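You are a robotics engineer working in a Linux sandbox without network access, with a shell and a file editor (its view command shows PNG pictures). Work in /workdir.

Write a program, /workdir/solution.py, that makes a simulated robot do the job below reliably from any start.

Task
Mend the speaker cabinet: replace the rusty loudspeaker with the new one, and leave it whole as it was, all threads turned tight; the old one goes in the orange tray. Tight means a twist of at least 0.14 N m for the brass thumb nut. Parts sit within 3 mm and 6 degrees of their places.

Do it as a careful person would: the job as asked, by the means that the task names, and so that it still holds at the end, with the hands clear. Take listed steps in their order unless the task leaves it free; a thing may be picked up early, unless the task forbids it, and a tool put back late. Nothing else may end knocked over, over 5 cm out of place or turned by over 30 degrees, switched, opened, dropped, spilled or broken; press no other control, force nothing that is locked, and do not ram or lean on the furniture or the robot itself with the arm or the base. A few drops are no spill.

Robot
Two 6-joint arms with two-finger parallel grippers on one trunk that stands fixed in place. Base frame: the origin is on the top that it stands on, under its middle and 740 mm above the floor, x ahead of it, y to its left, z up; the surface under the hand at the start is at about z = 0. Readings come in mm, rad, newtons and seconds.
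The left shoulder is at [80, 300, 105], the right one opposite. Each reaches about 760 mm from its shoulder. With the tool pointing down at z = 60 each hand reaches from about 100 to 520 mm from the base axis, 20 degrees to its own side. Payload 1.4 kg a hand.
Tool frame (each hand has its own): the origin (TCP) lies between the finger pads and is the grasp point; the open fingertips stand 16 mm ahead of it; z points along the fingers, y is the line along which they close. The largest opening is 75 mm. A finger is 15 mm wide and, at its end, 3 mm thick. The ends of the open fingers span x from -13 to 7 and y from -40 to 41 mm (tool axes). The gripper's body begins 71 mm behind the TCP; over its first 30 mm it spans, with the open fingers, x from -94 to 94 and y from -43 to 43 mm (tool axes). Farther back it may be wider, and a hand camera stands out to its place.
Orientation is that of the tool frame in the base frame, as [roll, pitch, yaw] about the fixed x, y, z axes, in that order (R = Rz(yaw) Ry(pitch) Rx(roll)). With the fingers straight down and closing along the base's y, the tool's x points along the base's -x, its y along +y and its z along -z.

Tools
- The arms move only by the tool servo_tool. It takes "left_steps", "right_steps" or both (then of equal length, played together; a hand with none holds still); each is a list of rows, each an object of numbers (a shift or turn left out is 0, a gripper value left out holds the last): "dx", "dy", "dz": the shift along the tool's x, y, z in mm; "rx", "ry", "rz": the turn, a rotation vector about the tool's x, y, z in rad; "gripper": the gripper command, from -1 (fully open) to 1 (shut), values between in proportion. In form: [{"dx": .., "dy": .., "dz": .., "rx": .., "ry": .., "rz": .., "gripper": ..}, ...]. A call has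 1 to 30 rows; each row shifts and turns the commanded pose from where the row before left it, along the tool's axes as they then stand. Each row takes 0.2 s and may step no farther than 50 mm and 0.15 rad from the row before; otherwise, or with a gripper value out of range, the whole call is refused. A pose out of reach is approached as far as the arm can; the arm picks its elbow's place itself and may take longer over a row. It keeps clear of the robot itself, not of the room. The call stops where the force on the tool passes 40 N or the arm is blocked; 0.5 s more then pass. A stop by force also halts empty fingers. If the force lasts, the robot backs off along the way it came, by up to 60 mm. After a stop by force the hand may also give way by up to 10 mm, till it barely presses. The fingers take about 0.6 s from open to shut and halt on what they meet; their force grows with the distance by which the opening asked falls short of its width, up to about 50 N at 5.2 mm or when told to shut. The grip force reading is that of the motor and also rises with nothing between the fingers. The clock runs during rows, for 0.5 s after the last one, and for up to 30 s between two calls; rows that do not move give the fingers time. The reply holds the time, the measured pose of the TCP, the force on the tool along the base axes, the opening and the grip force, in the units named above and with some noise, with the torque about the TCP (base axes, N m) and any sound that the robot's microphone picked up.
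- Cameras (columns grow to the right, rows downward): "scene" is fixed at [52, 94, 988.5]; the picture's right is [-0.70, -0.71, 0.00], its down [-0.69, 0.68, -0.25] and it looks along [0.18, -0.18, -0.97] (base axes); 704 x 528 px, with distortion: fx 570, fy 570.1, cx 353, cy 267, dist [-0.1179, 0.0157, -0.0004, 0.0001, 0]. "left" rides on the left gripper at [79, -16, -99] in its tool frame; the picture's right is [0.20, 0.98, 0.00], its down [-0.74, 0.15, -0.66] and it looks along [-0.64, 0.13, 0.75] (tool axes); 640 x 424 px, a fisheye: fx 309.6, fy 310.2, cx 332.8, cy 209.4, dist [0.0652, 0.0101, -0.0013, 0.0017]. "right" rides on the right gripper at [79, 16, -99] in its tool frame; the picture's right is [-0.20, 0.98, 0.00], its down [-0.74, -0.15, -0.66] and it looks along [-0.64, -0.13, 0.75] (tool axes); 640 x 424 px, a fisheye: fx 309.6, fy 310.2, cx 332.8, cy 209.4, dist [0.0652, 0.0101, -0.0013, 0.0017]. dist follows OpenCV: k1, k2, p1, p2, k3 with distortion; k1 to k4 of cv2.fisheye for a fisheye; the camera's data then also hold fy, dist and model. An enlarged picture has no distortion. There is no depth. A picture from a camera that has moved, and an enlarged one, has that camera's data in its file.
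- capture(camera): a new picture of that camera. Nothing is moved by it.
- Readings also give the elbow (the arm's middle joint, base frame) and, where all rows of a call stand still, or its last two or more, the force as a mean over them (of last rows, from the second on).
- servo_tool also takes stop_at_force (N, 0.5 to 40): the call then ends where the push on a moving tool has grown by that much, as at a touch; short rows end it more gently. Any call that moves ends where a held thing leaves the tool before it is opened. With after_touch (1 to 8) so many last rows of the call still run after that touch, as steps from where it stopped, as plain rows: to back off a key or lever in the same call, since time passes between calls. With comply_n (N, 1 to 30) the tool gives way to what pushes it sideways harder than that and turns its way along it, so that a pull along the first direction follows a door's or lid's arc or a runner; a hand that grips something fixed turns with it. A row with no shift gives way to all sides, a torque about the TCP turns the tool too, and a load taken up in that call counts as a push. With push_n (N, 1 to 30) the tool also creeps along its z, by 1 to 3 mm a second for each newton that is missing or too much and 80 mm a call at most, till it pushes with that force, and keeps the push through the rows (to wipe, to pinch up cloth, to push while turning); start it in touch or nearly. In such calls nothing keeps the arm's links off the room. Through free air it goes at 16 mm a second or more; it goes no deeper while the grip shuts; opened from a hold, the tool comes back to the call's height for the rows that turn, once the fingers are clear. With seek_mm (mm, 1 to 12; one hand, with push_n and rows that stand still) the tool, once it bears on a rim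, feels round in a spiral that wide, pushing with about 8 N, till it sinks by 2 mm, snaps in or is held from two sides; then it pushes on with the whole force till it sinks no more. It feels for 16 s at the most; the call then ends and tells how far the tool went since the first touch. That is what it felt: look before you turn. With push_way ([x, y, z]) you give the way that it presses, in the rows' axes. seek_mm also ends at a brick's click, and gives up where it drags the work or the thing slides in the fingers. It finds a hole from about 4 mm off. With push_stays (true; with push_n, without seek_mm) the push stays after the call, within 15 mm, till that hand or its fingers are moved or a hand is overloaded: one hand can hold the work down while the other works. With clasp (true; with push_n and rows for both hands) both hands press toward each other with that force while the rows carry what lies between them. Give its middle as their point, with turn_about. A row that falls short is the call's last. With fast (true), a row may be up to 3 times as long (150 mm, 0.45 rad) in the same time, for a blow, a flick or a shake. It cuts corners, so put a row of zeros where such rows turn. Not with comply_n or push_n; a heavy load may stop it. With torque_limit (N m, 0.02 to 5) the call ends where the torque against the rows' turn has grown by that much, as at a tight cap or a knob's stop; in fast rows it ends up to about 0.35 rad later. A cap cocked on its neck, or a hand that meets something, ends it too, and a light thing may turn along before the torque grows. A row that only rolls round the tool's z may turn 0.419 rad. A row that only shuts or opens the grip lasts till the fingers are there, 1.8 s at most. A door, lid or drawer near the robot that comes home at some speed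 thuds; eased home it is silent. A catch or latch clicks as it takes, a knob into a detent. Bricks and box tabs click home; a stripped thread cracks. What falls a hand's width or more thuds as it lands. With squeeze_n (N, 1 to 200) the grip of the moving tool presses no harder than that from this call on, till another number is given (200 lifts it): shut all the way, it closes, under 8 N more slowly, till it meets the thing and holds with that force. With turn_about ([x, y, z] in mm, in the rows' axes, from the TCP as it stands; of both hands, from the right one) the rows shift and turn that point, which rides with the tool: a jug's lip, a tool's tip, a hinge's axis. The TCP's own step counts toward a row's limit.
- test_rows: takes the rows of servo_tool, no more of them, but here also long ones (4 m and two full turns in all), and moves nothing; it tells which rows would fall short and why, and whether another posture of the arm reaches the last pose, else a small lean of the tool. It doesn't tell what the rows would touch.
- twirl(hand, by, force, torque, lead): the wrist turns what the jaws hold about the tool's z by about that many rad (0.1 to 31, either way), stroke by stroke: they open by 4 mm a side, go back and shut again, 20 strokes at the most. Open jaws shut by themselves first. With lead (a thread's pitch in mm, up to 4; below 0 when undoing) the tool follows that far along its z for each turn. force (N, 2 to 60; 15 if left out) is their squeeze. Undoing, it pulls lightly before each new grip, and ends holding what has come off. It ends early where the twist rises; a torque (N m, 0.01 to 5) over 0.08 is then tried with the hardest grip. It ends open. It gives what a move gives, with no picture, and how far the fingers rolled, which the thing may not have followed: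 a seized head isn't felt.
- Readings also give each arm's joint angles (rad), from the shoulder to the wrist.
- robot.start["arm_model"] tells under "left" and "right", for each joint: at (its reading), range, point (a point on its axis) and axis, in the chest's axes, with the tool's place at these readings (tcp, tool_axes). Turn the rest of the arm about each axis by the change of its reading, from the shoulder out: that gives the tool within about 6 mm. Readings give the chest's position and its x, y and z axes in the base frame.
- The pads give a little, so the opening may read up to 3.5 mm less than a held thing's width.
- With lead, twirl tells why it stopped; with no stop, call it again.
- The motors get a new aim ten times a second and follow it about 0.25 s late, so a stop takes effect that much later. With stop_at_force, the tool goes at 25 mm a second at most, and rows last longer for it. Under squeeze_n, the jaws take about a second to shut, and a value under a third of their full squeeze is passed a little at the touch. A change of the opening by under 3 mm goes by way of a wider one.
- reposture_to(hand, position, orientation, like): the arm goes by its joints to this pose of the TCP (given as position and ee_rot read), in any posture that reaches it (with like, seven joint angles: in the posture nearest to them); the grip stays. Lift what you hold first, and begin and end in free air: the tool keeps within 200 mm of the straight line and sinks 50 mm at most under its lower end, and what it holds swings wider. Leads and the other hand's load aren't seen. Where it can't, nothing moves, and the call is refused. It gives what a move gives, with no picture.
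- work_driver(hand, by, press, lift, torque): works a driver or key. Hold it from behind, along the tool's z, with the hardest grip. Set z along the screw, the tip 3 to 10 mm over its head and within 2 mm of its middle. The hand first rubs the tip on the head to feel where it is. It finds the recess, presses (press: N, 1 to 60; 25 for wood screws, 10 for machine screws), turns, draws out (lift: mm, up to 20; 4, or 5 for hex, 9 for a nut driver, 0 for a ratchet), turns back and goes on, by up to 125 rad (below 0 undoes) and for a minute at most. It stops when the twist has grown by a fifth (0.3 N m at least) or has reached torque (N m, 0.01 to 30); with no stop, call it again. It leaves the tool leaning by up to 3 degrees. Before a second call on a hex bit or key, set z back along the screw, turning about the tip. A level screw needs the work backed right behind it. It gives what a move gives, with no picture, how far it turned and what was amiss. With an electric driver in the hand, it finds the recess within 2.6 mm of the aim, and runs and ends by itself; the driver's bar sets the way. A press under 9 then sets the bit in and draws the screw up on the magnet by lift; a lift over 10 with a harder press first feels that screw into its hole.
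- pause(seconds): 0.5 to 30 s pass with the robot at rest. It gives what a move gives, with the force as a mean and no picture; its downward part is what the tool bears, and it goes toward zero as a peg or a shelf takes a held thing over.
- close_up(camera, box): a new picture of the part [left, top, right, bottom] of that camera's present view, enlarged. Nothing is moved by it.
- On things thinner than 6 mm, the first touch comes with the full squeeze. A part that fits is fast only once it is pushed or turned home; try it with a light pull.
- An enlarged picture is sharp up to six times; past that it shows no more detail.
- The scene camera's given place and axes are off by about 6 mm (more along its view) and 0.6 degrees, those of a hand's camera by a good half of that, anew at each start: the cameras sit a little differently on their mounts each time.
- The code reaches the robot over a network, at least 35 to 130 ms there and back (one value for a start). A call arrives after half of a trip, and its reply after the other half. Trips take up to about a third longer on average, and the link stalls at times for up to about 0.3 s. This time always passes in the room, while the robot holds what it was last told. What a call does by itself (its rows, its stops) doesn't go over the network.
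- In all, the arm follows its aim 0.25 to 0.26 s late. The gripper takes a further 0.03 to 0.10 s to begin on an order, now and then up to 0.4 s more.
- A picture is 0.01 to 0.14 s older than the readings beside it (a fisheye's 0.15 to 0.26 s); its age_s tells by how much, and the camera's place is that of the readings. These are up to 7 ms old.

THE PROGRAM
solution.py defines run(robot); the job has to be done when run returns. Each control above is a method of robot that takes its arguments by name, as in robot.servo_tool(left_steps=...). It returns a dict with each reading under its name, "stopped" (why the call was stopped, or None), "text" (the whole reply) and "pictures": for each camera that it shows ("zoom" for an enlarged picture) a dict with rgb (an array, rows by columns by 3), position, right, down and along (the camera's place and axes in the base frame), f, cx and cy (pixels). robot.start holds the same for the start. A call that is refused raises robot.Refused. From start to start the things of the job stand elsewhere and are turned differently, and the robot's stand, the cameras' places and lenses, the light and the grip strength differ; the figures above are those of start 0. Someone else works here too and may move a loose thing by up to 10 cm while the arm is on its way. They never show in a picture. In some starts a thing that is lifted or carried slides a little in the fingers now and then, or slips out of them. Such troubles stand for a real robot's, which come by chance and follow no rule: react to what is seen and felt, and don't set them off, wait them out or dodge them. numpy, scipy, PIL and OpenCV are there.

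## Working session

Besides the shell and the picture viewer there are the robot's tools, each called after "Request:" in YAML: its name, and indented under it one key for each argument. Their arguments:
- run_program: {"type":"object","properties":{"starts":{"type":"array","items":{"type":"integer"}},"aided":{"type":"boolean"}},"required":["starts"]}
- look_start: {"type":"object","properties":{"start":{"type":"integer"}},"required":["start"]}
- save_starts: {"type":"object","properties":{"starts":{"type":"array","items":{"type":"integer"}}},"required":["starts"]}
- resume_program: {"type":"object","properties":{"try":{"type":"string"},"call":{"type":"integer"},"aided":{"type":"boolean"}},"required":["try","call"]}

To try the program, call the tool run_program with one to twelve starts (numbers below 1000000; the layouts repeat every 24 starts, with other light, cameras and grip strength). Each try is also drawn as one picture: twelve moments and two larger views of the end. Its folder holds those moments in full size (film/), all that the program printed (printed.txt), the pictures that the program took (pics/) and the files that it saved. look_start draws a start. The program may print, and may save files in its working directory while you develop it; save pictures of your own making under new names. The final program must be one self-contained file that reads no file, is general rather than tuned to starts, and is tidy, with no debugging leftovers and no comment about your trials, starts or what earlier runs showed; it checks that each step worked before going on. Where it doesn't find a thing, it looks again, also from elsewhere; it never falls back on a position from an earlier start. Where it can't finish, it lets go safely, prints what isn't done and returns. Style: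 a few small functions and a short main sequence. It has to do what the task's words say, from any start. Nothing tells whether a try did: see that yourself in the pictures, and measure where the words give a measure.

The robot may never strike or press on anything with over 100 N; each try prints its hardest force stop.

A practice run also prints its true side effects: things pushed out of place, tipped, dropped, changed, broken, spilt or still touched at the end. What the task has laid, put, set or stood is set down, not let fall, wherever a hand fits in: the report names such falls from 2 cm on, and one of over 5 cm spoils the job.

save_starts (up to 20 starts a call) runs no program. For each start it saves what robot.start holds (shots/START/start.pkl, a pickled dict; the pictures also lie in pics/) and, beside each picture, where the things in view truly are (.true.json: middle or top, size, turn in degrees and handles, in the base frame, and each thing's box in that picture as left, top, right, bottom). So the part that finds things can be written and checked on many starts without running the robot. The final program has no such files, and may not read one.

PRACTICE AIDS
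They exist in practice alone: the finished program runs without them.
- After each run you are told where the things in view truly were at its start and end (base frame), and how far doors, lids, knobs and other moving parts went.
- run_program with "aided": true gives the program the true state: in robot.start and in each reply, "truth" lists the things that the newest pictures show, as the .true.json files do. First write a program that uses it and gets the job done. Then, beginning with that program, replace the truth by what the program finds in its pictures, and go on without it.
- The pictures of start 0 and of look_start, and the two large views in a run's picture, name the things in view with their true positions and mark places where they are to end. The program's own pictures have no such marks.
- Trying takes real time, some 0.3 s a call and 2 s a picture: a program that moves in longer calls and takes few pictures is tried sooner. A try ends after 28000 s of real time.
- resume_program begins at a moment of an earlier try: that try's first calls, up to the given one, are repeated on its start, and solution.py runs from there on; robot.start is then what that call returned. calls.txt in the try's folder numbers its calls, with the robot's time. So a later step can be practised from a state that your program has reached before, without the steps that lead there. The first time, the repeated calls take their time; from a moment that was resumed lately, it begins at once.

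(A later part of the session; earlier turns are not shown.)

Request:
run_program:
  starts: [124,125,126,127,128,129,130,131,132,133,134,135]

```text
start 124: the program ran to its end; ended at 1072 s after 929 calls; force stops 0; side effects: none; picture: runs/037_start124/film.png
truly, at the start (base frame, mm): speaker cabinet middle [410.0, -122.0, 36.0], turned -91.0 degrees; new loudspeaker middle [166.0, -204.0, 19.0], turned 3.0 degrees; clamp bar middle [410.0, -122.0, 53.0], turned -91.0 degrees; brass thumb nut middle [411.0, -62.0, 64.0], turned -91.0 degrees; brass thumb nut middle [409.0, -182.0, 64.0], turned -91.0 degrees; rusty loudspeaker middle [410.0, -122.0, 30.0], turned -91.0 degrees; orange tray top [285.0, 97.0, 4.0], turned -90.0 degrees; purple coil middle [412.0, 300.0, 36.0], turned -80.0 degrees; fuse plug middle [348.0, 300.0, 23.0], turned -90.0 degrees; green coil middle [476.0, 300.0, 36.0], turned -65.0 degrees; black fluted knob middle [412.0, 230.0, 30.0], turned -90.0 degrees; voltage plug middle [348.0, 230.0, 23.0], turned -90.0 degrees; yellow coil middle [476.0, 230.0, 36.0], turned -110.0 degrees; coil block middle [350.0, 265.0, 10.0], turned -90.0 degrees; dial bulb middle [284.0, 300.0, 27.0], turned -90.0 degrees; dial bulb middle [284.0, 230.0, 27.0], turned -90.0 degrees
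truly, at the end (base frame, mm): speaker cabinet middle [412.0, -121.0, 36.0], turned -91.0 degrees; new loudspeaker middle [412.0, -122.0, 30.0], turned 90.0 degrees; clamp bar middle [411.0, -122.0, 53.0], turned -91.0 degrees; brass thumb nut middle [413.0, -61.0, 64.0], turned 71.0 degrees; brass thumb nut middle [410.0, -181.0, 64.0], turned 73.0 degrees; rusty loudspeaker middle [287.0, 97.0, 23.0], turned -135.0 degrees; orange tray top [285.0, 97.0, 4.0], turned -90.0 degrees; purple coil middle [412.0, 300.0, 36.0], turned -80.0 degrees; fuse plug middle [348.0, 300.0, 23.0], turned -90.0 degrees; green coil middle [476.0, 300.0, 36.0], turned -65.0 degrees; black fluted knob middle [412.0, 230.0, 30.0], turned -90.0 degrees; voltage plug middle [348.0, 230.0, 23.0], turned -90.0 degrees; yellow coil middle [476.0, 230.0, 36.0], turned -110.0 degrees; coil block middle [350.0, 265.0, 10.0], turned -90.0 degrees; dial bulb middle [284.0, 300.0, 27.0], turned -90.0 degrees; dial bulb middle [284.0, 230.0, 27.0], turned -90.0 degrees
Starting over: the hand doesn't get to the cabinet

start 125: the program ran to its end; ended at 1065 s after 846 calls; force stops 0; side effects: none; picture: runs/037_start125/film.png
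truly, at the start (base frame, mm): speaker cabinet middle [364.0, -401.0, 36.0], turned -77.0 degrees; new loudspeaker middle [145.0, -564.0, 19.0], turned 173.0 degrees; clamp bar middle [364.0, -401.0, 53.0], turned -77.0 degrees; brass thumb nut middle [350.0, -342.0, 64.0], turned -77.0 degrees; brass thumb nut middle [378.0, -459.0, 64.0], turned -77.0 degrees; rusty loudspeaker middle [364.0, -401.0, 30.0], turned -77.0 degrees; orange tray top [235.0, -153.0, 4.0], turned -90.0 degrees; valve radio chassis middle [250.0, 270.0, 44.0], turned -90.0 degrees; valve chassis leaflet middle [584.0, 270.0, 133.0], turned -90.0 degrees; loudspeaker leaflet middle [584.0, -340.0, 133.0], turned -90.0 degrees; orange tray middle [235.0, -153.0, 13.0], turned -90.0 degrees; green coil middle [426.0, 50.0, 36.0], turned -65.0 degrees; purple coil middle [362.0, 50.0, 36.0], turned -80.0 degrees; fuse plug middle [298.0, 50.0, 23.0], turned -90.0 degrees; yellow coil middle [426.0, -20.0, 36.0], turned -110.0 degrees; black fluted knob middle [362.0, -20.0, 30.0], turned -90.0 degrees
truly, at the end (base frame, mm): speaker cabinet middle [366.0, -400.0, 36.0], turned -78.0 degrees; new loudspeaker middle [365.0, -400.0, 30.0], turned 103.0 degrees; clamp bar middle [366.0, -399.0, 53.0], turned -78.0 degrees; brass thumb nut middle [353.0, -341.0, 64.0], turned 50.0 degrees; brass thumb nut middle [379.0, -458.0, 64.0], turned 42.0 degrees; rusty loudspeaker middle [235.0, -153.0, 23.0], turned 45.0 degrees; orange tray top [235.0, -153.0, 4.0], turned -90.0 degrees; orange tray middle [235.0, -153.0, 13.0], turned -90.0 degrees; valve radio chassis middle [250.0, 270.0, 44.0], turned -90.0 degrees; valve chassis leaflet middle [584.0, 270.0, 133.0], turned -90.0 degrees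; dial bulb middle [234.0, -20.0, 27.0], turned -90.0 degrees; green coil middle [426.0, 50.0, 36.0], turned -65.0 degrees; purple coil middle [362.0, 50.0, 36.0], turned -80.0 degrees; voltage plug middle [298.0, -20.0, 23.0], turned -90.0 degrees; brown fluted knob middle [170.0, -20.0, 30.0], turned -90.0 degrees; black fluted knob middle [362.0, -20.0, 30.0], turned -90.0 degrees

start 126: the program ran to its end; ended at 1043 s after 896 calls; force stops 0; side effects: none; picture: runs/037_start126/film.png
truly, at the start (base frame, mm): speaker cabinet middle [234.0, -111.0, 36.0], turned -81.0 degrees; new loudspeaker middle [340.0, -340.0, 19.0], turned -174.0 degrees; clamp bar middle [234.0, -111.0, 53.0], turned -81.0 degrees; brass thumb nut middle [225.0, -52.0, 64.0], turned -81.0 degrees; brass thumb nut middle [243.0, -171.0, 64.0], turned -81.0 degrees; rusty loudspeaker middle [234.0, -111.0, 30.0], turned -81.0 degrees; orange tray top [285.0, 97.0, 4.0], turned -90.0 degrees; purple coil middle [412.0, 300.0, 36.0], turned -80.0 degrees; fuse plug middle [348.0, 300.0, 23.0], turned -90.0 degrees; green coil middle [476.0, 300.0, 36.0], turned -65.0 degrees; black fluted knob middle [412.0, 230.0, 30.0], turned -90.0 degrees; voltage plug middle [348.0, 230.0, 23.0], turned -90.0 degrees; yellow coil middle [476.0, 230.0, 36.0], turned -110.0 degrees; coil block middle [350.0, 265.0, 10.0], turned -90.0 degrees; dial bulb middle [284.0, 300.0, 27.0], turned -90.0 degrees; dial bulb middle [284.0, 230.0, 27.0], turned -90.0 degrees
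truly, at the end (base frame, mm): speaker cabinet middle [234.0, -112.0, 36.0], turned -82.0 degrees; new loudspeaker middle [234.0, -112.0, 30.0], turned -142.0 degrees; clamp bar middle [234.0, -113.0, 53.0], turned -82.0 degrees; brass thumb nut middle [225.0, -53.0, 64.0], turned 90.0 degrees; brass thumb nut middle [243.0, -171.0, 64.0], turned 90.0 degrees; rusty loudspeaker middle [285.0, 95.0, 23.0], turned -90.0 degrees; orange tray top [285.0, 97.0, 4.0], turned -90.0 degrees; purple coil middle [412.0, 300.0, 36.0], turned -80.0 degrees; fuse plug middle [348.0, 300.0, 23.0], turned -90.0 degrees; green coil middle [476.0, 300.0, 36.0], turned -65.0 degrees; black fluted knob middle [412.0, 230.0, 30.0], turned -90.0 degrees; voltage plug middle [348.0, 230.0, 23.0], turned -90.0 degrees; yellow coil middle [476.0, 230.0, 36.0], turned -110.0 degrees; coil block middle [350.0, 265.0, 10.0], turned -90.0 degrees; dial bulb middle [284.0, 300.0, 27.0], turned -90.0 degrees; dial bulb middle [284.0, 230.0, 27.0], turned -90.0 degrees

start 127: the program ran to its end; ended at 1064 s after 964 calls; force stops 0; side effects: none; picture: runs/037_start127/film.png
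truly, at the start (base frame, mm): speaker cabinet middle [253.0, -363.0, 36.0], turned -77.0 degrees; new loudspeaker middle [193.0, -569.0, 19.0], turned -61.0 degrees; clamp bar middle [253.0, -363.0, 53.0], turned -77.0 degrees; brass thumb nut middle [239.0, -304.0, 64.0], turned -77.0 degrees; brass thumb nut middle [266.0, -421.0, 64.0], turned -77.0 degrees; rusty loudspeaker middle [253.0, -363.0, 30.0], turned -77.0 degrees; orange tray top [235.0, -153.0, 4.0], turned -90.0 degrees; loudspeaker leaflet middle [539.0, -408.0, 133.0], turned -97.0 degrees; valve radio chassis middle [250.0, 270.0, 44.0], turned -90.0 degrees; valve chassis leaflet middle [584.0, 270.0, 133.0], turned -90.0 degrees; orange tray middle [235.0, -153.0, 13.0], turned -90.0 degrees; green coil middle [426.0, 50.0, 36.0], turned -65.0 degrees; purple coil middle [362.0, 50.0, 36.0], turned -80.0 degrees; fuse plug middle [298.0, 50.0, 23.0], turned -90.0 degrees; yellow coil middle [426.0, -20.0, 36.0], turned -110.0 degrees; black fluted knob middle [362.0, -20.0, 30.0], turned -90.0 degrees
truly, at the end (base frame, mm): speaker cabinet middle [256.0, -360.0, 36.0], turned -79.0 degrees; new loudspeaker middle [255.0, -359.0, 30.0], turned -137.0 degrees; clamp bar middle [256.0, -359.0, 53.0], turned -79.0 degrees; brass thumb nut middle [244.0, -301.0, 64.0], turned 137.0 degrees; brass thumb nut middle [267.0, -418.0, 64.0], turned 82.0 degrees; rusty loudspeaker middle [235.0, -153.0, 23.0], turned 45.0 degrees; orange tray top [235.0, -153.0, 4.0], turned -90.0 degrees; orange tray middle [235.0, -153.0, 13.0], turned -90.0 degrees; valve radio chassis middle [250.0, 270.0, 44.0], turned -90.0 degrees; valve chassis leaflet middle [584.0, 270.0, 133.0], turned -90.0 degrees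; dial bulb middle [234.0, -20.0, 27.0], turned -90.0 degrees; voltage plug middle [298.0, -20.0, 23.0], turned -90.0 degrees; green coil middle [426.0, 50.0, 36.0], turned -65.0 degrees; purple coil middle [362.0, 50.0, 36.0], turned -80.0 degrees; brown fluted knob middle [170.0, -20.0, 30.0], turned -90.0 degrees; black fluted knob middle [362.0, -20.0, 30.0], turned -90.0 degrees

start 128: the program ran to its end; ended at 1017 s after 921 calls; force stops 0; side effects: none; picture: runs/037_start128/film.png
truly, at the start (base frame, mm): speaker cabinet middle [386.0, -307.0, 36.0], turned -97.0 degrees; new loudspeaker middle [150.0, -505.0, 19.0], turned -53.0 degrees; clamp bar middle [386.0, -307.0, 53.0], turned -97.0 degrees; brass thumb nut middle [393.0, -247.0, 64.0], turned -97.0 degrees; brass thumb nut middle [379.0, -366.0, 64.0], turned -97.0 degrees; rusty loudspeaker middle [386.0, -307.0, 30.0], turned -97.0 degrees; orange tray top [285.0, -103.0, 4.0], turned -90.0 degrees; valve radio chassis middle [300.0, 320.0, 44.0], turned -90.0 degrees; purple coil middle [412.0, 100.0, 36.0], turned -80.0 degrees; loudspeaker leaflet middle [614.0, -334.0, 133.0], turned -90.0 degrees; fuse plug middle [348.0, 100.0, 23.0], turned -90.0 degrees; green coil middle [476.0, 100.0, 36.0], turned -65.0 degrees; valve chassis leaflet middle [634.0, 320.0, 133.0], turned -90.0 degrees; dial bulb middle [284.0, 100.0, 27.0], turned -90.0 degrees; orange tray middle [285.0, -103.0, 13.0], turned -90.0 degrees; coil block middle [350.0, 65.0, 10.0], turned -90.0 degrees
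truly, at the end (base frame, mm): speaker cabinet middle [388.0, -307.0, 36.0], turned -97.0 degrees; new loudspeaker middle [387.0, -307.0, 30.0], turned -35.0 degrees; clamp bar middle [388.0, -307.0, 53.0], turned -97.0 degrees; brass thumb nut middle [395.0, -247.0, 64.0], turned 70.0 degrees; brass thumb nut middle [380.0, -366.0, 64.0], turned 25.0 degrees; rusty loudspeaker middle [285.0, -104.0, 23.0], turned -135.0 degrees; orange tray top [285.0, -103.0, 4.0], turned -90.0 degrees; valve radio chassis middle [300.0, 320.0, 44.0], turned -90.0 degrees; orange tray middle [285.0, -103.0, 13.0], turned -90.0 degrees; purple coil middle [412.0, 100.0, 36.0], turned -80.0 degrees; fuse plug middle [348.0, 100.0, 23.0], turned -90.0 degrees; green coil middle [476.0, 100.0, 36.0], turned -65.0 degrees; valve chassis leaflet middle [634.0, 320.0, 133.0], turned -90.0 degrees; dial bulb middle [284.0, 100.0, 27.0], turned -90.0 degrees; coil block middle [350.0, 65.0, 10.0], turned -90.0 degrees; brown fluted knob middle [220.0, 100.0, 30.0], turned -90.0 degrees
Starting over: the hand doesn't get to the cabinet

start 129: the program ran to its end; ended at 1090 s after 891 calls; force stops 0; side effects: none; picture: runs/037_start129/film.png
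truly, at the start (base frame, mm): speaker cabinet middle [306.0, -363.0, 36.0], turned -81.0 degrees; new loudspeaker middle [330.0, -579.0, 19.0], turned -165.0 degrees; clamp bar middle [306.0, -363.0, 53.0], turned -81.0 degrees; brass thumb nut middle [297.0, -304.0, 64.0], turned -81.0 degrees; brass thumb nut middle [315.0, -422.0, 64.0], turned -81.0 degrees; rusty loudspeaker middle [306.0, -363.0, 30.0], turned -81.0 degrees; orange tray top [285.0, -153.0, 4.0], turned -90.0 degrees; valve radio chassis middle [300.0, 270.0, 44.0], turned -90.0 degrees; valve chassis leaflet middle [634.0, 270.0, 133.0], turned -90.0 degrees; purple coil middle [412.0, 50.0, 36.0], turned -80.0 degrees; fuse plug middle [348.0, 50.0, 23.0], turned -90.0 degrees; green coil middle [476.0, 50.0, 36.0], turned -65.0 degrees; dial bulb middle [284.0, 50.0, 27.0], turned -90.0 degrees; coil block middle [350.0, 15.0, 10.0], turned -90.0 degrees; brown fluted knob middle [220.0, 50.0, 30.0], turned -90.0 degrees; black fluted knob middle [412.0, -20.0, 30.0], turned -90.0 degrees
truly, at the end (base frame, mm): speaker cabinet middle [311.0, -360.0, 36.0], turned -85.0 degrees; new loudspeaker middle [311.0, -360.0, 30.0], turned 157.0 degrees; clamp bar middle [311.0, -360.0, 53.0], turned -85.0 degrees; brass thumb nut middle [305.0, -301.0, 64.0], turned 77.0 degrees; brass thumb nut middle [317.0, -420.0, 64.0], turned 35.0 degrees; rusty loudspeaker middle [285.0, -154.0, 23.0], turned 45.0 degrees; orange tray top [285.0, -153.0, 4.0], turned -90.0 degrees; valve radio chassis middle [300.0, 270.0, 44.0], turned -90.0 degrees; orange tray middle [285.0, -153.0, 13.0], turned -90.0 degrees; valve chassis leaflet middle [634.0, 270.0, 133.0], turned -90.0 degrees; purple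 coil middle [412.0, 50.0, 36.0], turned -80.0 degrees; brown fluted knob middle [220.0, -20.0, 30.0], turned -90.0 degrees; dial bulb middle [284.0, -20.0, 27.0], turned -90.0 degrees; fuse plug middle [348.0, 50.0, 23.0], turned -90.0 degrees; green coil middle [476.0, 50.0, 36.0], turned -65.0 degrees; voltage plug middle [348.0, -20.0, 23.0], turned -90.0 degrees

start 130: the program ran to its end; ended at 1109 s after 890 calls; force stops 0; side effects: none; picture: runs/037_start130/film.png
truly, at the start (base frame, mm): speaker cabinet middle [320.0, -362.0, 36.0], turned -91.0 degrees; new loudspeaker middle [220.0, -574.0, 19.0], turned 45.0 degrees; clamp bar middle [320.0, -362.0, 53.0], turned -91.0 degrees; brass thumb nut middle [322.0, -302.0, 64.0], turned -91.0 degrees; brass thumb nut middle [319.0, -422.0, 64.0], turned -91.0 degrees; rusty loudspeaker middle [320.0, -362.0, 30.0], turned -91.0 degrees; orange tray top [285.0, -153.0, 4.0], turned -90.0 degrees; valve radio chassis middle [300.0, 270.0, 44.0], turned -90.0 degrees; loudspeaker leaflet middle [575.0, -406.0, 133.0], turned -99.0 degrees; orange tray middle [285.0, -153.0, 13.0], turned -90.0 degrees; valve chassis leaflet middle [634.0, 270.0, 133.0], turned -90.0 degrees; purple coil middle [412.0, 50.0, 36.0], turned -80.0 degrees; fuse plug middle [348.0, 50.0, 23.0], turned -90.0 degrees; green coil middle [476.0, 50.0, 36.0], turned -65.0 degrees; dial bulb middle [284.0, 50.0, 27.0], turned -90.0 degrees; black fluted knob middle [412.0, -20.0, 30.0], turned -90.0 degrees
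truly, at the end (base frame, mm): speaker cabinet middle [323.0, -360.0, 36.0], turned -92.0 degrees; new loudspeaker middle [322.0, -360.0, 30.0], turned 27.0 degrees; clamp bar middle [323.0, -359.0, 53.0], turned -93.0 degrees; brass thumb nut middle [325.0, -300.0, 64.0], turned 24.0 degrees; brass thumb nut middle [320.0, -420.0, 64.0], turned 72.0 degrees; rusty loudspeaker middle [285.0, -153.0, 23.0], turned 45.0 degrees; orange tray top [285.0, -153.0, 4.0], turned -90.0 degrees; valve radio chassis middle [300.0, 270.0, 44.0], turned -90.0 degrees; orange tray middle [285.0, -153.0, 13.0], turned -90.0 degrees; valve chassis leaflet middle [634.0, 270.0, 133.0], turned -90.0 degrees; purple coil middle [412.0, 50.0, 36.0], turned -80.0 degrees; brown fluted knob middle [220.0, -20.0, 30.0], turned -90.0 degrees; dial bulb middle [284.0, -20.0, 27.0], turned -90.0 degrees; fuse plug middle [348.0, 50.0, 23.0], turned -90.0 degrees; green coil middle [476.0, 50.0, 36.0], turned -65.0 degrees; voltage plug middle [348.0, -20.0, 23.0], turned -90.0 degrees

start 131: the program ran to its end; ended at 1080 s after 882 calls; force stops 0; side effects: none; picture: runs/037_start131/film.png
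truly, at the start (base frame, mm): speaker cabinet middle [367.0, -338.0, 36.0], turned -101.0 degrees; new loudspeaker middle [183.0, -535.0, 19.0], turned -128.0 degrees; clamp bar middle [367.0, -338.0, 53.0], turned -101.0 degrees; brass thumb nut middle [378.0, -279.0, 64.0], turned -101.0 degrees; brass thumb nut middle [356.0, -397.0, 64.0], turned -101.0 degrees; rusty loudspeaker middle [367.0, -338.0, 30.0], turned -101.0 degrees; orange tray top [285.0, -103.0, 4.0], turned -90.0 degrees; valve radio chassis middle [300.0, 320.0, 44.0], turned -90.0 degrees; loudspeaker leaflet middle [596.0, -314.0, 133.0], turned -88.0 degrees; purple coil middle [412.0, 100.0, 36.0], turned -80.0 degrees; fuse plug middle [348.0, 100.0, 23.0], turned -90.0 degrees; green coil middle [476.0, 100.0, 36.0], turned -65.0 degrees; valve chassis leaflet middle [634.0, 320.0, 133.0], turned -90.0 degrees; dial bulb middle [284.0, 100.0, 27.0], turned -90.0 degrees; orange tray middle [285.0, -103.0, 13.0], turned -90.0 degrees; coil block middle [350.0, 65.0, 10.0], turned -90.0 degrees
truly, at the end (base frame, mm): speaker cabinet middle [367.0, -338.0, 36.0], turned -101.0 degrees; new loudspeaker middle [367.0, -338.0, 30.0], turned -159.0 degrees; clamp bar middle [367.0, -339.0, 53.0], turned -101.0 degrees; brass thumb nut middle [379.0, -279.0, 64.0], turned 62.0 degrees; brass thumb nut middle [356.0, -397.0, 64.0], turned 18.0 degrees; rusty loudspeaker middle [285.0, -104.0, 23.0], turned -139.0 degrees; orange tray top [285.0, -103.0, 4.0], turned -90.0 degrees; valve radio chassis middle [300.0, 320.0, 44.0], turned -90.0 degrees; orange tray middle [285.0, -103.0, 13.0], turned -90.0 degrees; purple coil middle [412.0, 100.0, 36.0], turned -80.0 degrees; fuse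 plug middle [348.0, 100.0, 23.0], turned -90.0 degrees; green coil middle [476.0, 100.0, 36.0], turned -65.0 degrees; valve chassis leaflet middle [634.0, 320.0, 133.0], turned -90.0 degrees; dial bulb middle [284.0, 100.0, 27.0], turned -90.0 degrees; coil block middle [350.0, 65.0, 10.0], turned -90.0 degrees; brown fluted knob middle [220.0, 100.0, 30.0], turned -90.0 degrees

start 132: the program ran to its end; ended at 1096 s after 908 calls; force stops 0; side effects: none; picture: runs/037_start132/film.png
truly, at the start (base frame, mm): speaker cabinet middle [280.0, -359.0, 36.0], turned -91.0 degrees; new loudspeaker middle [281.0, -553.0, 19.0], turned 26.0 degrees; clamp bar middle [280.0, -359.0, 53.0], turned -91.0 degrees; brass thumb nut middle [281.0, -299.0, 64.0], turned -91.0 degrees; brass thumb nut middle [279.0, -419.0, 64.0], turned -91.0 degrees; rusty loudspeaker middle [280.0, -359.0, 30.0], turned -91.0 degrees; orange tray top [285.0, -153.0, 4.0], turned -90.0 degrees; valve radio chassis middle [300.0, 270.0, 44.0], turned -90.0 degrees; loudspeaker leaflet middle [494.0, -452.0, 133.0], turned -96.0 degrees; orange tray middle [285.0, -153.0, 13.0], turned -90.0 degrees; valve chassis leaflet middle [634.0, 270.0, 133.0], turned -90.0 degrees; purple coil middle [412.0, 50.0, 36.0], turned -80.0 degrees; fuse plug middle [348.0, 50.0, 23.0], turned -90.0 degrees; green coil middle [476.0, 50.0, 36.0], turned -65.0 degrees; dial bulb middle [284.0, 50.0, 27.0], turned -90.0 degrees; black fluted knob middle [412.0, -20.0, 30.0], turned -90.0 degrees
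truly, at the end (base frame, mm): speaker cabinet middle [281.0, -358.0, 36.0], turned -92.0 degrees; new loudspeaker middle [281.0, -358.0, 30.0], turned -33.0 degrees; clamp bar middle [282.0, -358.0, 53.0], turned -93.0 degrees; brass thumb nut middle [284.0, -298.0, 64.0], turned 129.0 degrees; brass thumb nut middle [279.0, -418.0, 64.0], turned 68.0 degrees; rusty loudspeaker middle [285.0, -154.0, 23.0], turned 42.0 degrees; orange tray top [285.0, -153.0, 4.0], turned -90.0 degrees; valve radio chassis middle [300.0, 270.0, 44.0], turned -90.0 degrees; orange tray middle [285.0, -153.0, 13.0], turned -90.0 degrees; valve chassis leaflet middle [634.0, 270.0, 133.0], turned -90.0 degrees; brown fluted knob middle [220.0, -20.0, 30.0], turned -90.0 degrees; dial bulb middle [284.0, -20.0, 27.0], turned -90.0 degrees; purple coil middle [412.0, 50.0, 36.0], turned -80.0 degrees; fuse plug middle [348.0, 50.0, 23.0], turned -90.0 degrees; green coil middle [476.0, 50.0, 36.0], turned -65.0 degrees; voltage plug middle [348.0, -20.0, 23.0], turned -90.0 degrees

start 133: the program ran to its end; ended at 1042 s after 890 calls; force stops 0; side effects: none; picture: runs/037_start133/film.png
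truly, at the start (base frame, mm): speaker cabinet middle [310.0, -299.0, 36.0], turned -93.0 degrees; new loudspeaker middle [284.0, -514.0, 19.0], turned 166.0 degrees; clamp bar middle [310.0, -299.0, 53.0], turned -93.0 degrees; brass thumb nut middle [313.0, -239.0, 64.0], turned -93.0 degrees; brass thumb nut middle [307.0, -359.0, 64.0], turned -93.0 degrees; rusty loudspeaker middle [310.0, -299.0, 30.0], turned -93.0 degrees; orange tray top [285.0, -103.0, 4.0], turned -90.0 degrees; valve radio chassis middle [300.0, 320.0, 44.0], turned -90.0 degrees; loudspeaker leaflet middle [582.0, -300.0, 133.0], turned -98.0 degrees; purple coil middle [412.0, 100.0, 36.0], turned -80.0 degrees; fuse plug middle [348.0, 100.0, 23.0], turned -90.0 degrees; green coil middle [476.0, 100.0, 36.0], turned -65.0 degrees; valve chassis leaflet middle [634.0, 320.0, 133.0], turned -90.0 degrees; dial bulb middle [284.0, 100.0, 27.0], turned -90.0 degrees; orange tray middle [285.0, -103.0, 13.0], turned -90.0 degrees; coil block middle [350.0, 65.0, 10.0], turned -90.0 degrees
truly, at the end (base frame, mm): speaker cabinet middle [313.0, -297.0, 36.0], turned -94.0 degrees; new loudspeaker middle [314.0, -296.0, 30.0], turned -95.0 degrees; clamp bar middle [313.0, -298.0, 53.0], turned -95.0 degrees; brass thumb nut middle [318.0, -238.0, 64.0], turned 67.0 degrees; brass thumb nut middle [309.0, -357.0, 64.0], turned 70.0 degrees; rusty loudspeaker middle [285.0, -103.0, 23.0], turned -135.0 degrees; orange tray top [285.0, -103.0, 4.0], turned -90.0 degrees; valve radio chassis middle [300.0, 320.0, 44.0], turned -90.0 degrees; orange tray middle [285.0, -103.0, 13.0], turned -90.0 degrees; purple coil middle [412.0, 100.0, 36.0], turned -80.0 degrees; fuse plug middle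 [348.0, 100.0, 23.0], turned -90.0 degrees; green coil middle [476.0, 100.0, 36.0], turned -65.0 degrees; valve chassis leaflet middle [634.0, 320.0, 133.0], turned -90.0 degrees; dial bulb middle [284.0, 100.0, 27.0], turned -90.0 degrees; coil block middle [350.0, 65.0, 10.0], turned -90.0 degrees; brown fluted knob middle [220.0, 100.0, 30.0], turned -90.0 degrees

start 134: the program ran to its end; ended at 1082 s after 935 calls; force stops 0; side effects: none; picture: runs/037_start134/film.png
truly, at the start (base frame, mm): speaker cabinet middle [242.0, -102.0, 36.0], turned -86.0 degrees; new loudspeaker middle [276.0, -350.0, 19.0], turned 91.0 degrees; clamp bar middle [242.0, -102.0, 53.0], turned -86.0 degrees; brass thumb nut middle [237.0, -42.0, 64.0], turned -86.0 degrees; brass thumb nut middle [246.0, -162.0, 64.0], turned -86.0 degrees; rusty loudspeaker middle [242.0, -102.0, 30.0], turned -86.0 degrees; orange tray top [285.0, 97.0, 4.0], turned -90.0 degrees; purple coil middle [412.0, 300.0, 36.0], turned -80.0 degrees; fuse plug middle [348.0, 300.0, 23.0], turned -90.0 degrees; green coil middle [476.0, 300.0, 36.0], turned -65.0 degrees; black fluted knob middle [412.0, 230.0, 30.0], turned -90.0 degrees; voltage plug middle [348.0, 230.0, 23.0], turned -90.0 degrees; yellow coil middle [476.0, 230.0, 36.0], turned -110.0 degrees; coil block middle [350.0, 265.0, 10.0], turned -90.0 degrees; dial bulb middle [284.0, 300.0, 27.0], turned -90.0 degrees; dial bulb middle [284.0, 230.0, 27.0], turned -90.0 degrees
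truly, at the end (base frame, mm): speaker cabinet middle [242.0, -101.0, 36.0], turned -86.0 degrees; new loudspeaker middle [241.0, -102.0, 30.0], turned 98.0 degrees; clamp bar middle [242.0, -102.0, 53.0], turned -86.0 degrees; brass thumb nut middle [238.0, -41.0, 64.0], turned 78.0 degrees; brass thumb nut middle [246.0, -161.0, 64.0], turned 79.0 degrees; rusty loudspeaker middle [285.0, 97.0, 23.0], turned -136.0 degrees; orange tray top [285.0, 97.0, 4.0], turned -90.0 degrees; purple coil middle [412.0, 300.0, 36.0], turned -80.0 degrees; fuse plug middle [348.0, 300.0, 23.0], turned -90.0 degrees; green coil middle [476.0, 300.0, 36.0], turned -65.0 degrees; black fluted knob middle [412.0, 230.0, 30.0], turned -90.0 degrees; voltage plug middle [348.0, 230.0, 23.0], turned -90.0 degrees; yellow coil middle [476.0, 230.0, 36.0], turned -110.0 degrees; coil block middle [350.0, 265.0, 10.0], turned -90.0 degrees; dial bulb middle [284.0, 300.0, 27.0], turned -90.0 degrees; dial bulb middle [284.0, 230.0, 27.0], turned -90.0 degrees

start 135: the program ran to its end; ended at 1074 s after 914 calls; force stops 0; side effects: none; picture: runs/037_start135/film.png
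truly, at the start (base frame, mm): speaker cabinet middle [254.0, -156.0, 36.0], turned -116.0 degrees; new loudspeaker middle [238.0, -372.0, 19.0], turned 159.0 degrees; clamp bar middle [254.0, -156.0, 53.0], turned -116.0 degrees; brass thumb nut middle [280.0, -102.0, 64.0], turned -116.0 degrees; brass thumb nut middle [227.0, -209.0, 64.0], turned -116.0 degrees; rusty loudspeaker middle [254.0, -156.0, 30.0], turned -116.0 degrees; orange tray top [285.0, 97.0, 4.0], turned -90.0 degrees; purple coil middle [412.0, 300.0, 36.0], turned -80.0 degrees; fuse plug middle [348.0, 300.0, 23.0], turned -90.0 degrees; green coil middle [476.0, 300.0, 36.0], turned -65.0 degrees; black fluted knob middle [412.0, 230.0, 30.0], turned -90.0 degrees; voltage plug middle [348.0, 230.0, 23.0], turned -90.0 degrees; yellow coil middle [476.0, 230.0, 36.0], turned -110.0 degrees; coil block middle [350.0, 265.0, 10.0], turned -90.0 degrees; dial bulb middle [284.0, 300.0, 27.0], turned -90.0 degrees; dial bulb middle [284.0, 230.0, 27.0], turned -90.0 degrees
truly, at the end (base frame, mm): speaker cabinet middle [252.0, -155.0, 36.0], turned -117.0 degrees; new loudspeaker middle [253.0, -155.0, 30.0], turned -177.0 degrees; clamp bar middle [252.0, -155.0, 53.0], turned -117.0 degrees; brass thumb nut middle [279.0, -102.0, 64.0], turned 6.0 degrees; brass thumb nut middle [226.0, -209.0, 64.0], turned 45.0 degrees; rusty loudspeaker middle [285.0, 97.0, 23.0], turned -135.0 degrees; orange tray top [285.0, 97.0, 4.0], turned -90.0 degrees; purple coil middle [412.0, 300.0, 36.0], turned -80.0 degrees; fuse plug middle [348.0, 300.0, 23.0], turned -90.0 degrees; green coil middle [476.0, 300.0, 36.0], turned -65.0 degrees; black fluted knob middle [412.0, 230.0, 30.0],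 turned -90.0 degrees; voltage plug middle [348.0, 230.0, 23.0], turned -90.0 degrees; yellow coil middle [476.0, 230.0, 36.0], turned -110.0 degrees; coil block middle [350.0, 265.0, 10.0], turned -90.0 degrees; dial bulb middle [284.0, 300.0, 27.0], turned -90.0 degrees; dial bulb middle [284.0, 230.0, 27.0], turned -90.0 degrees
```

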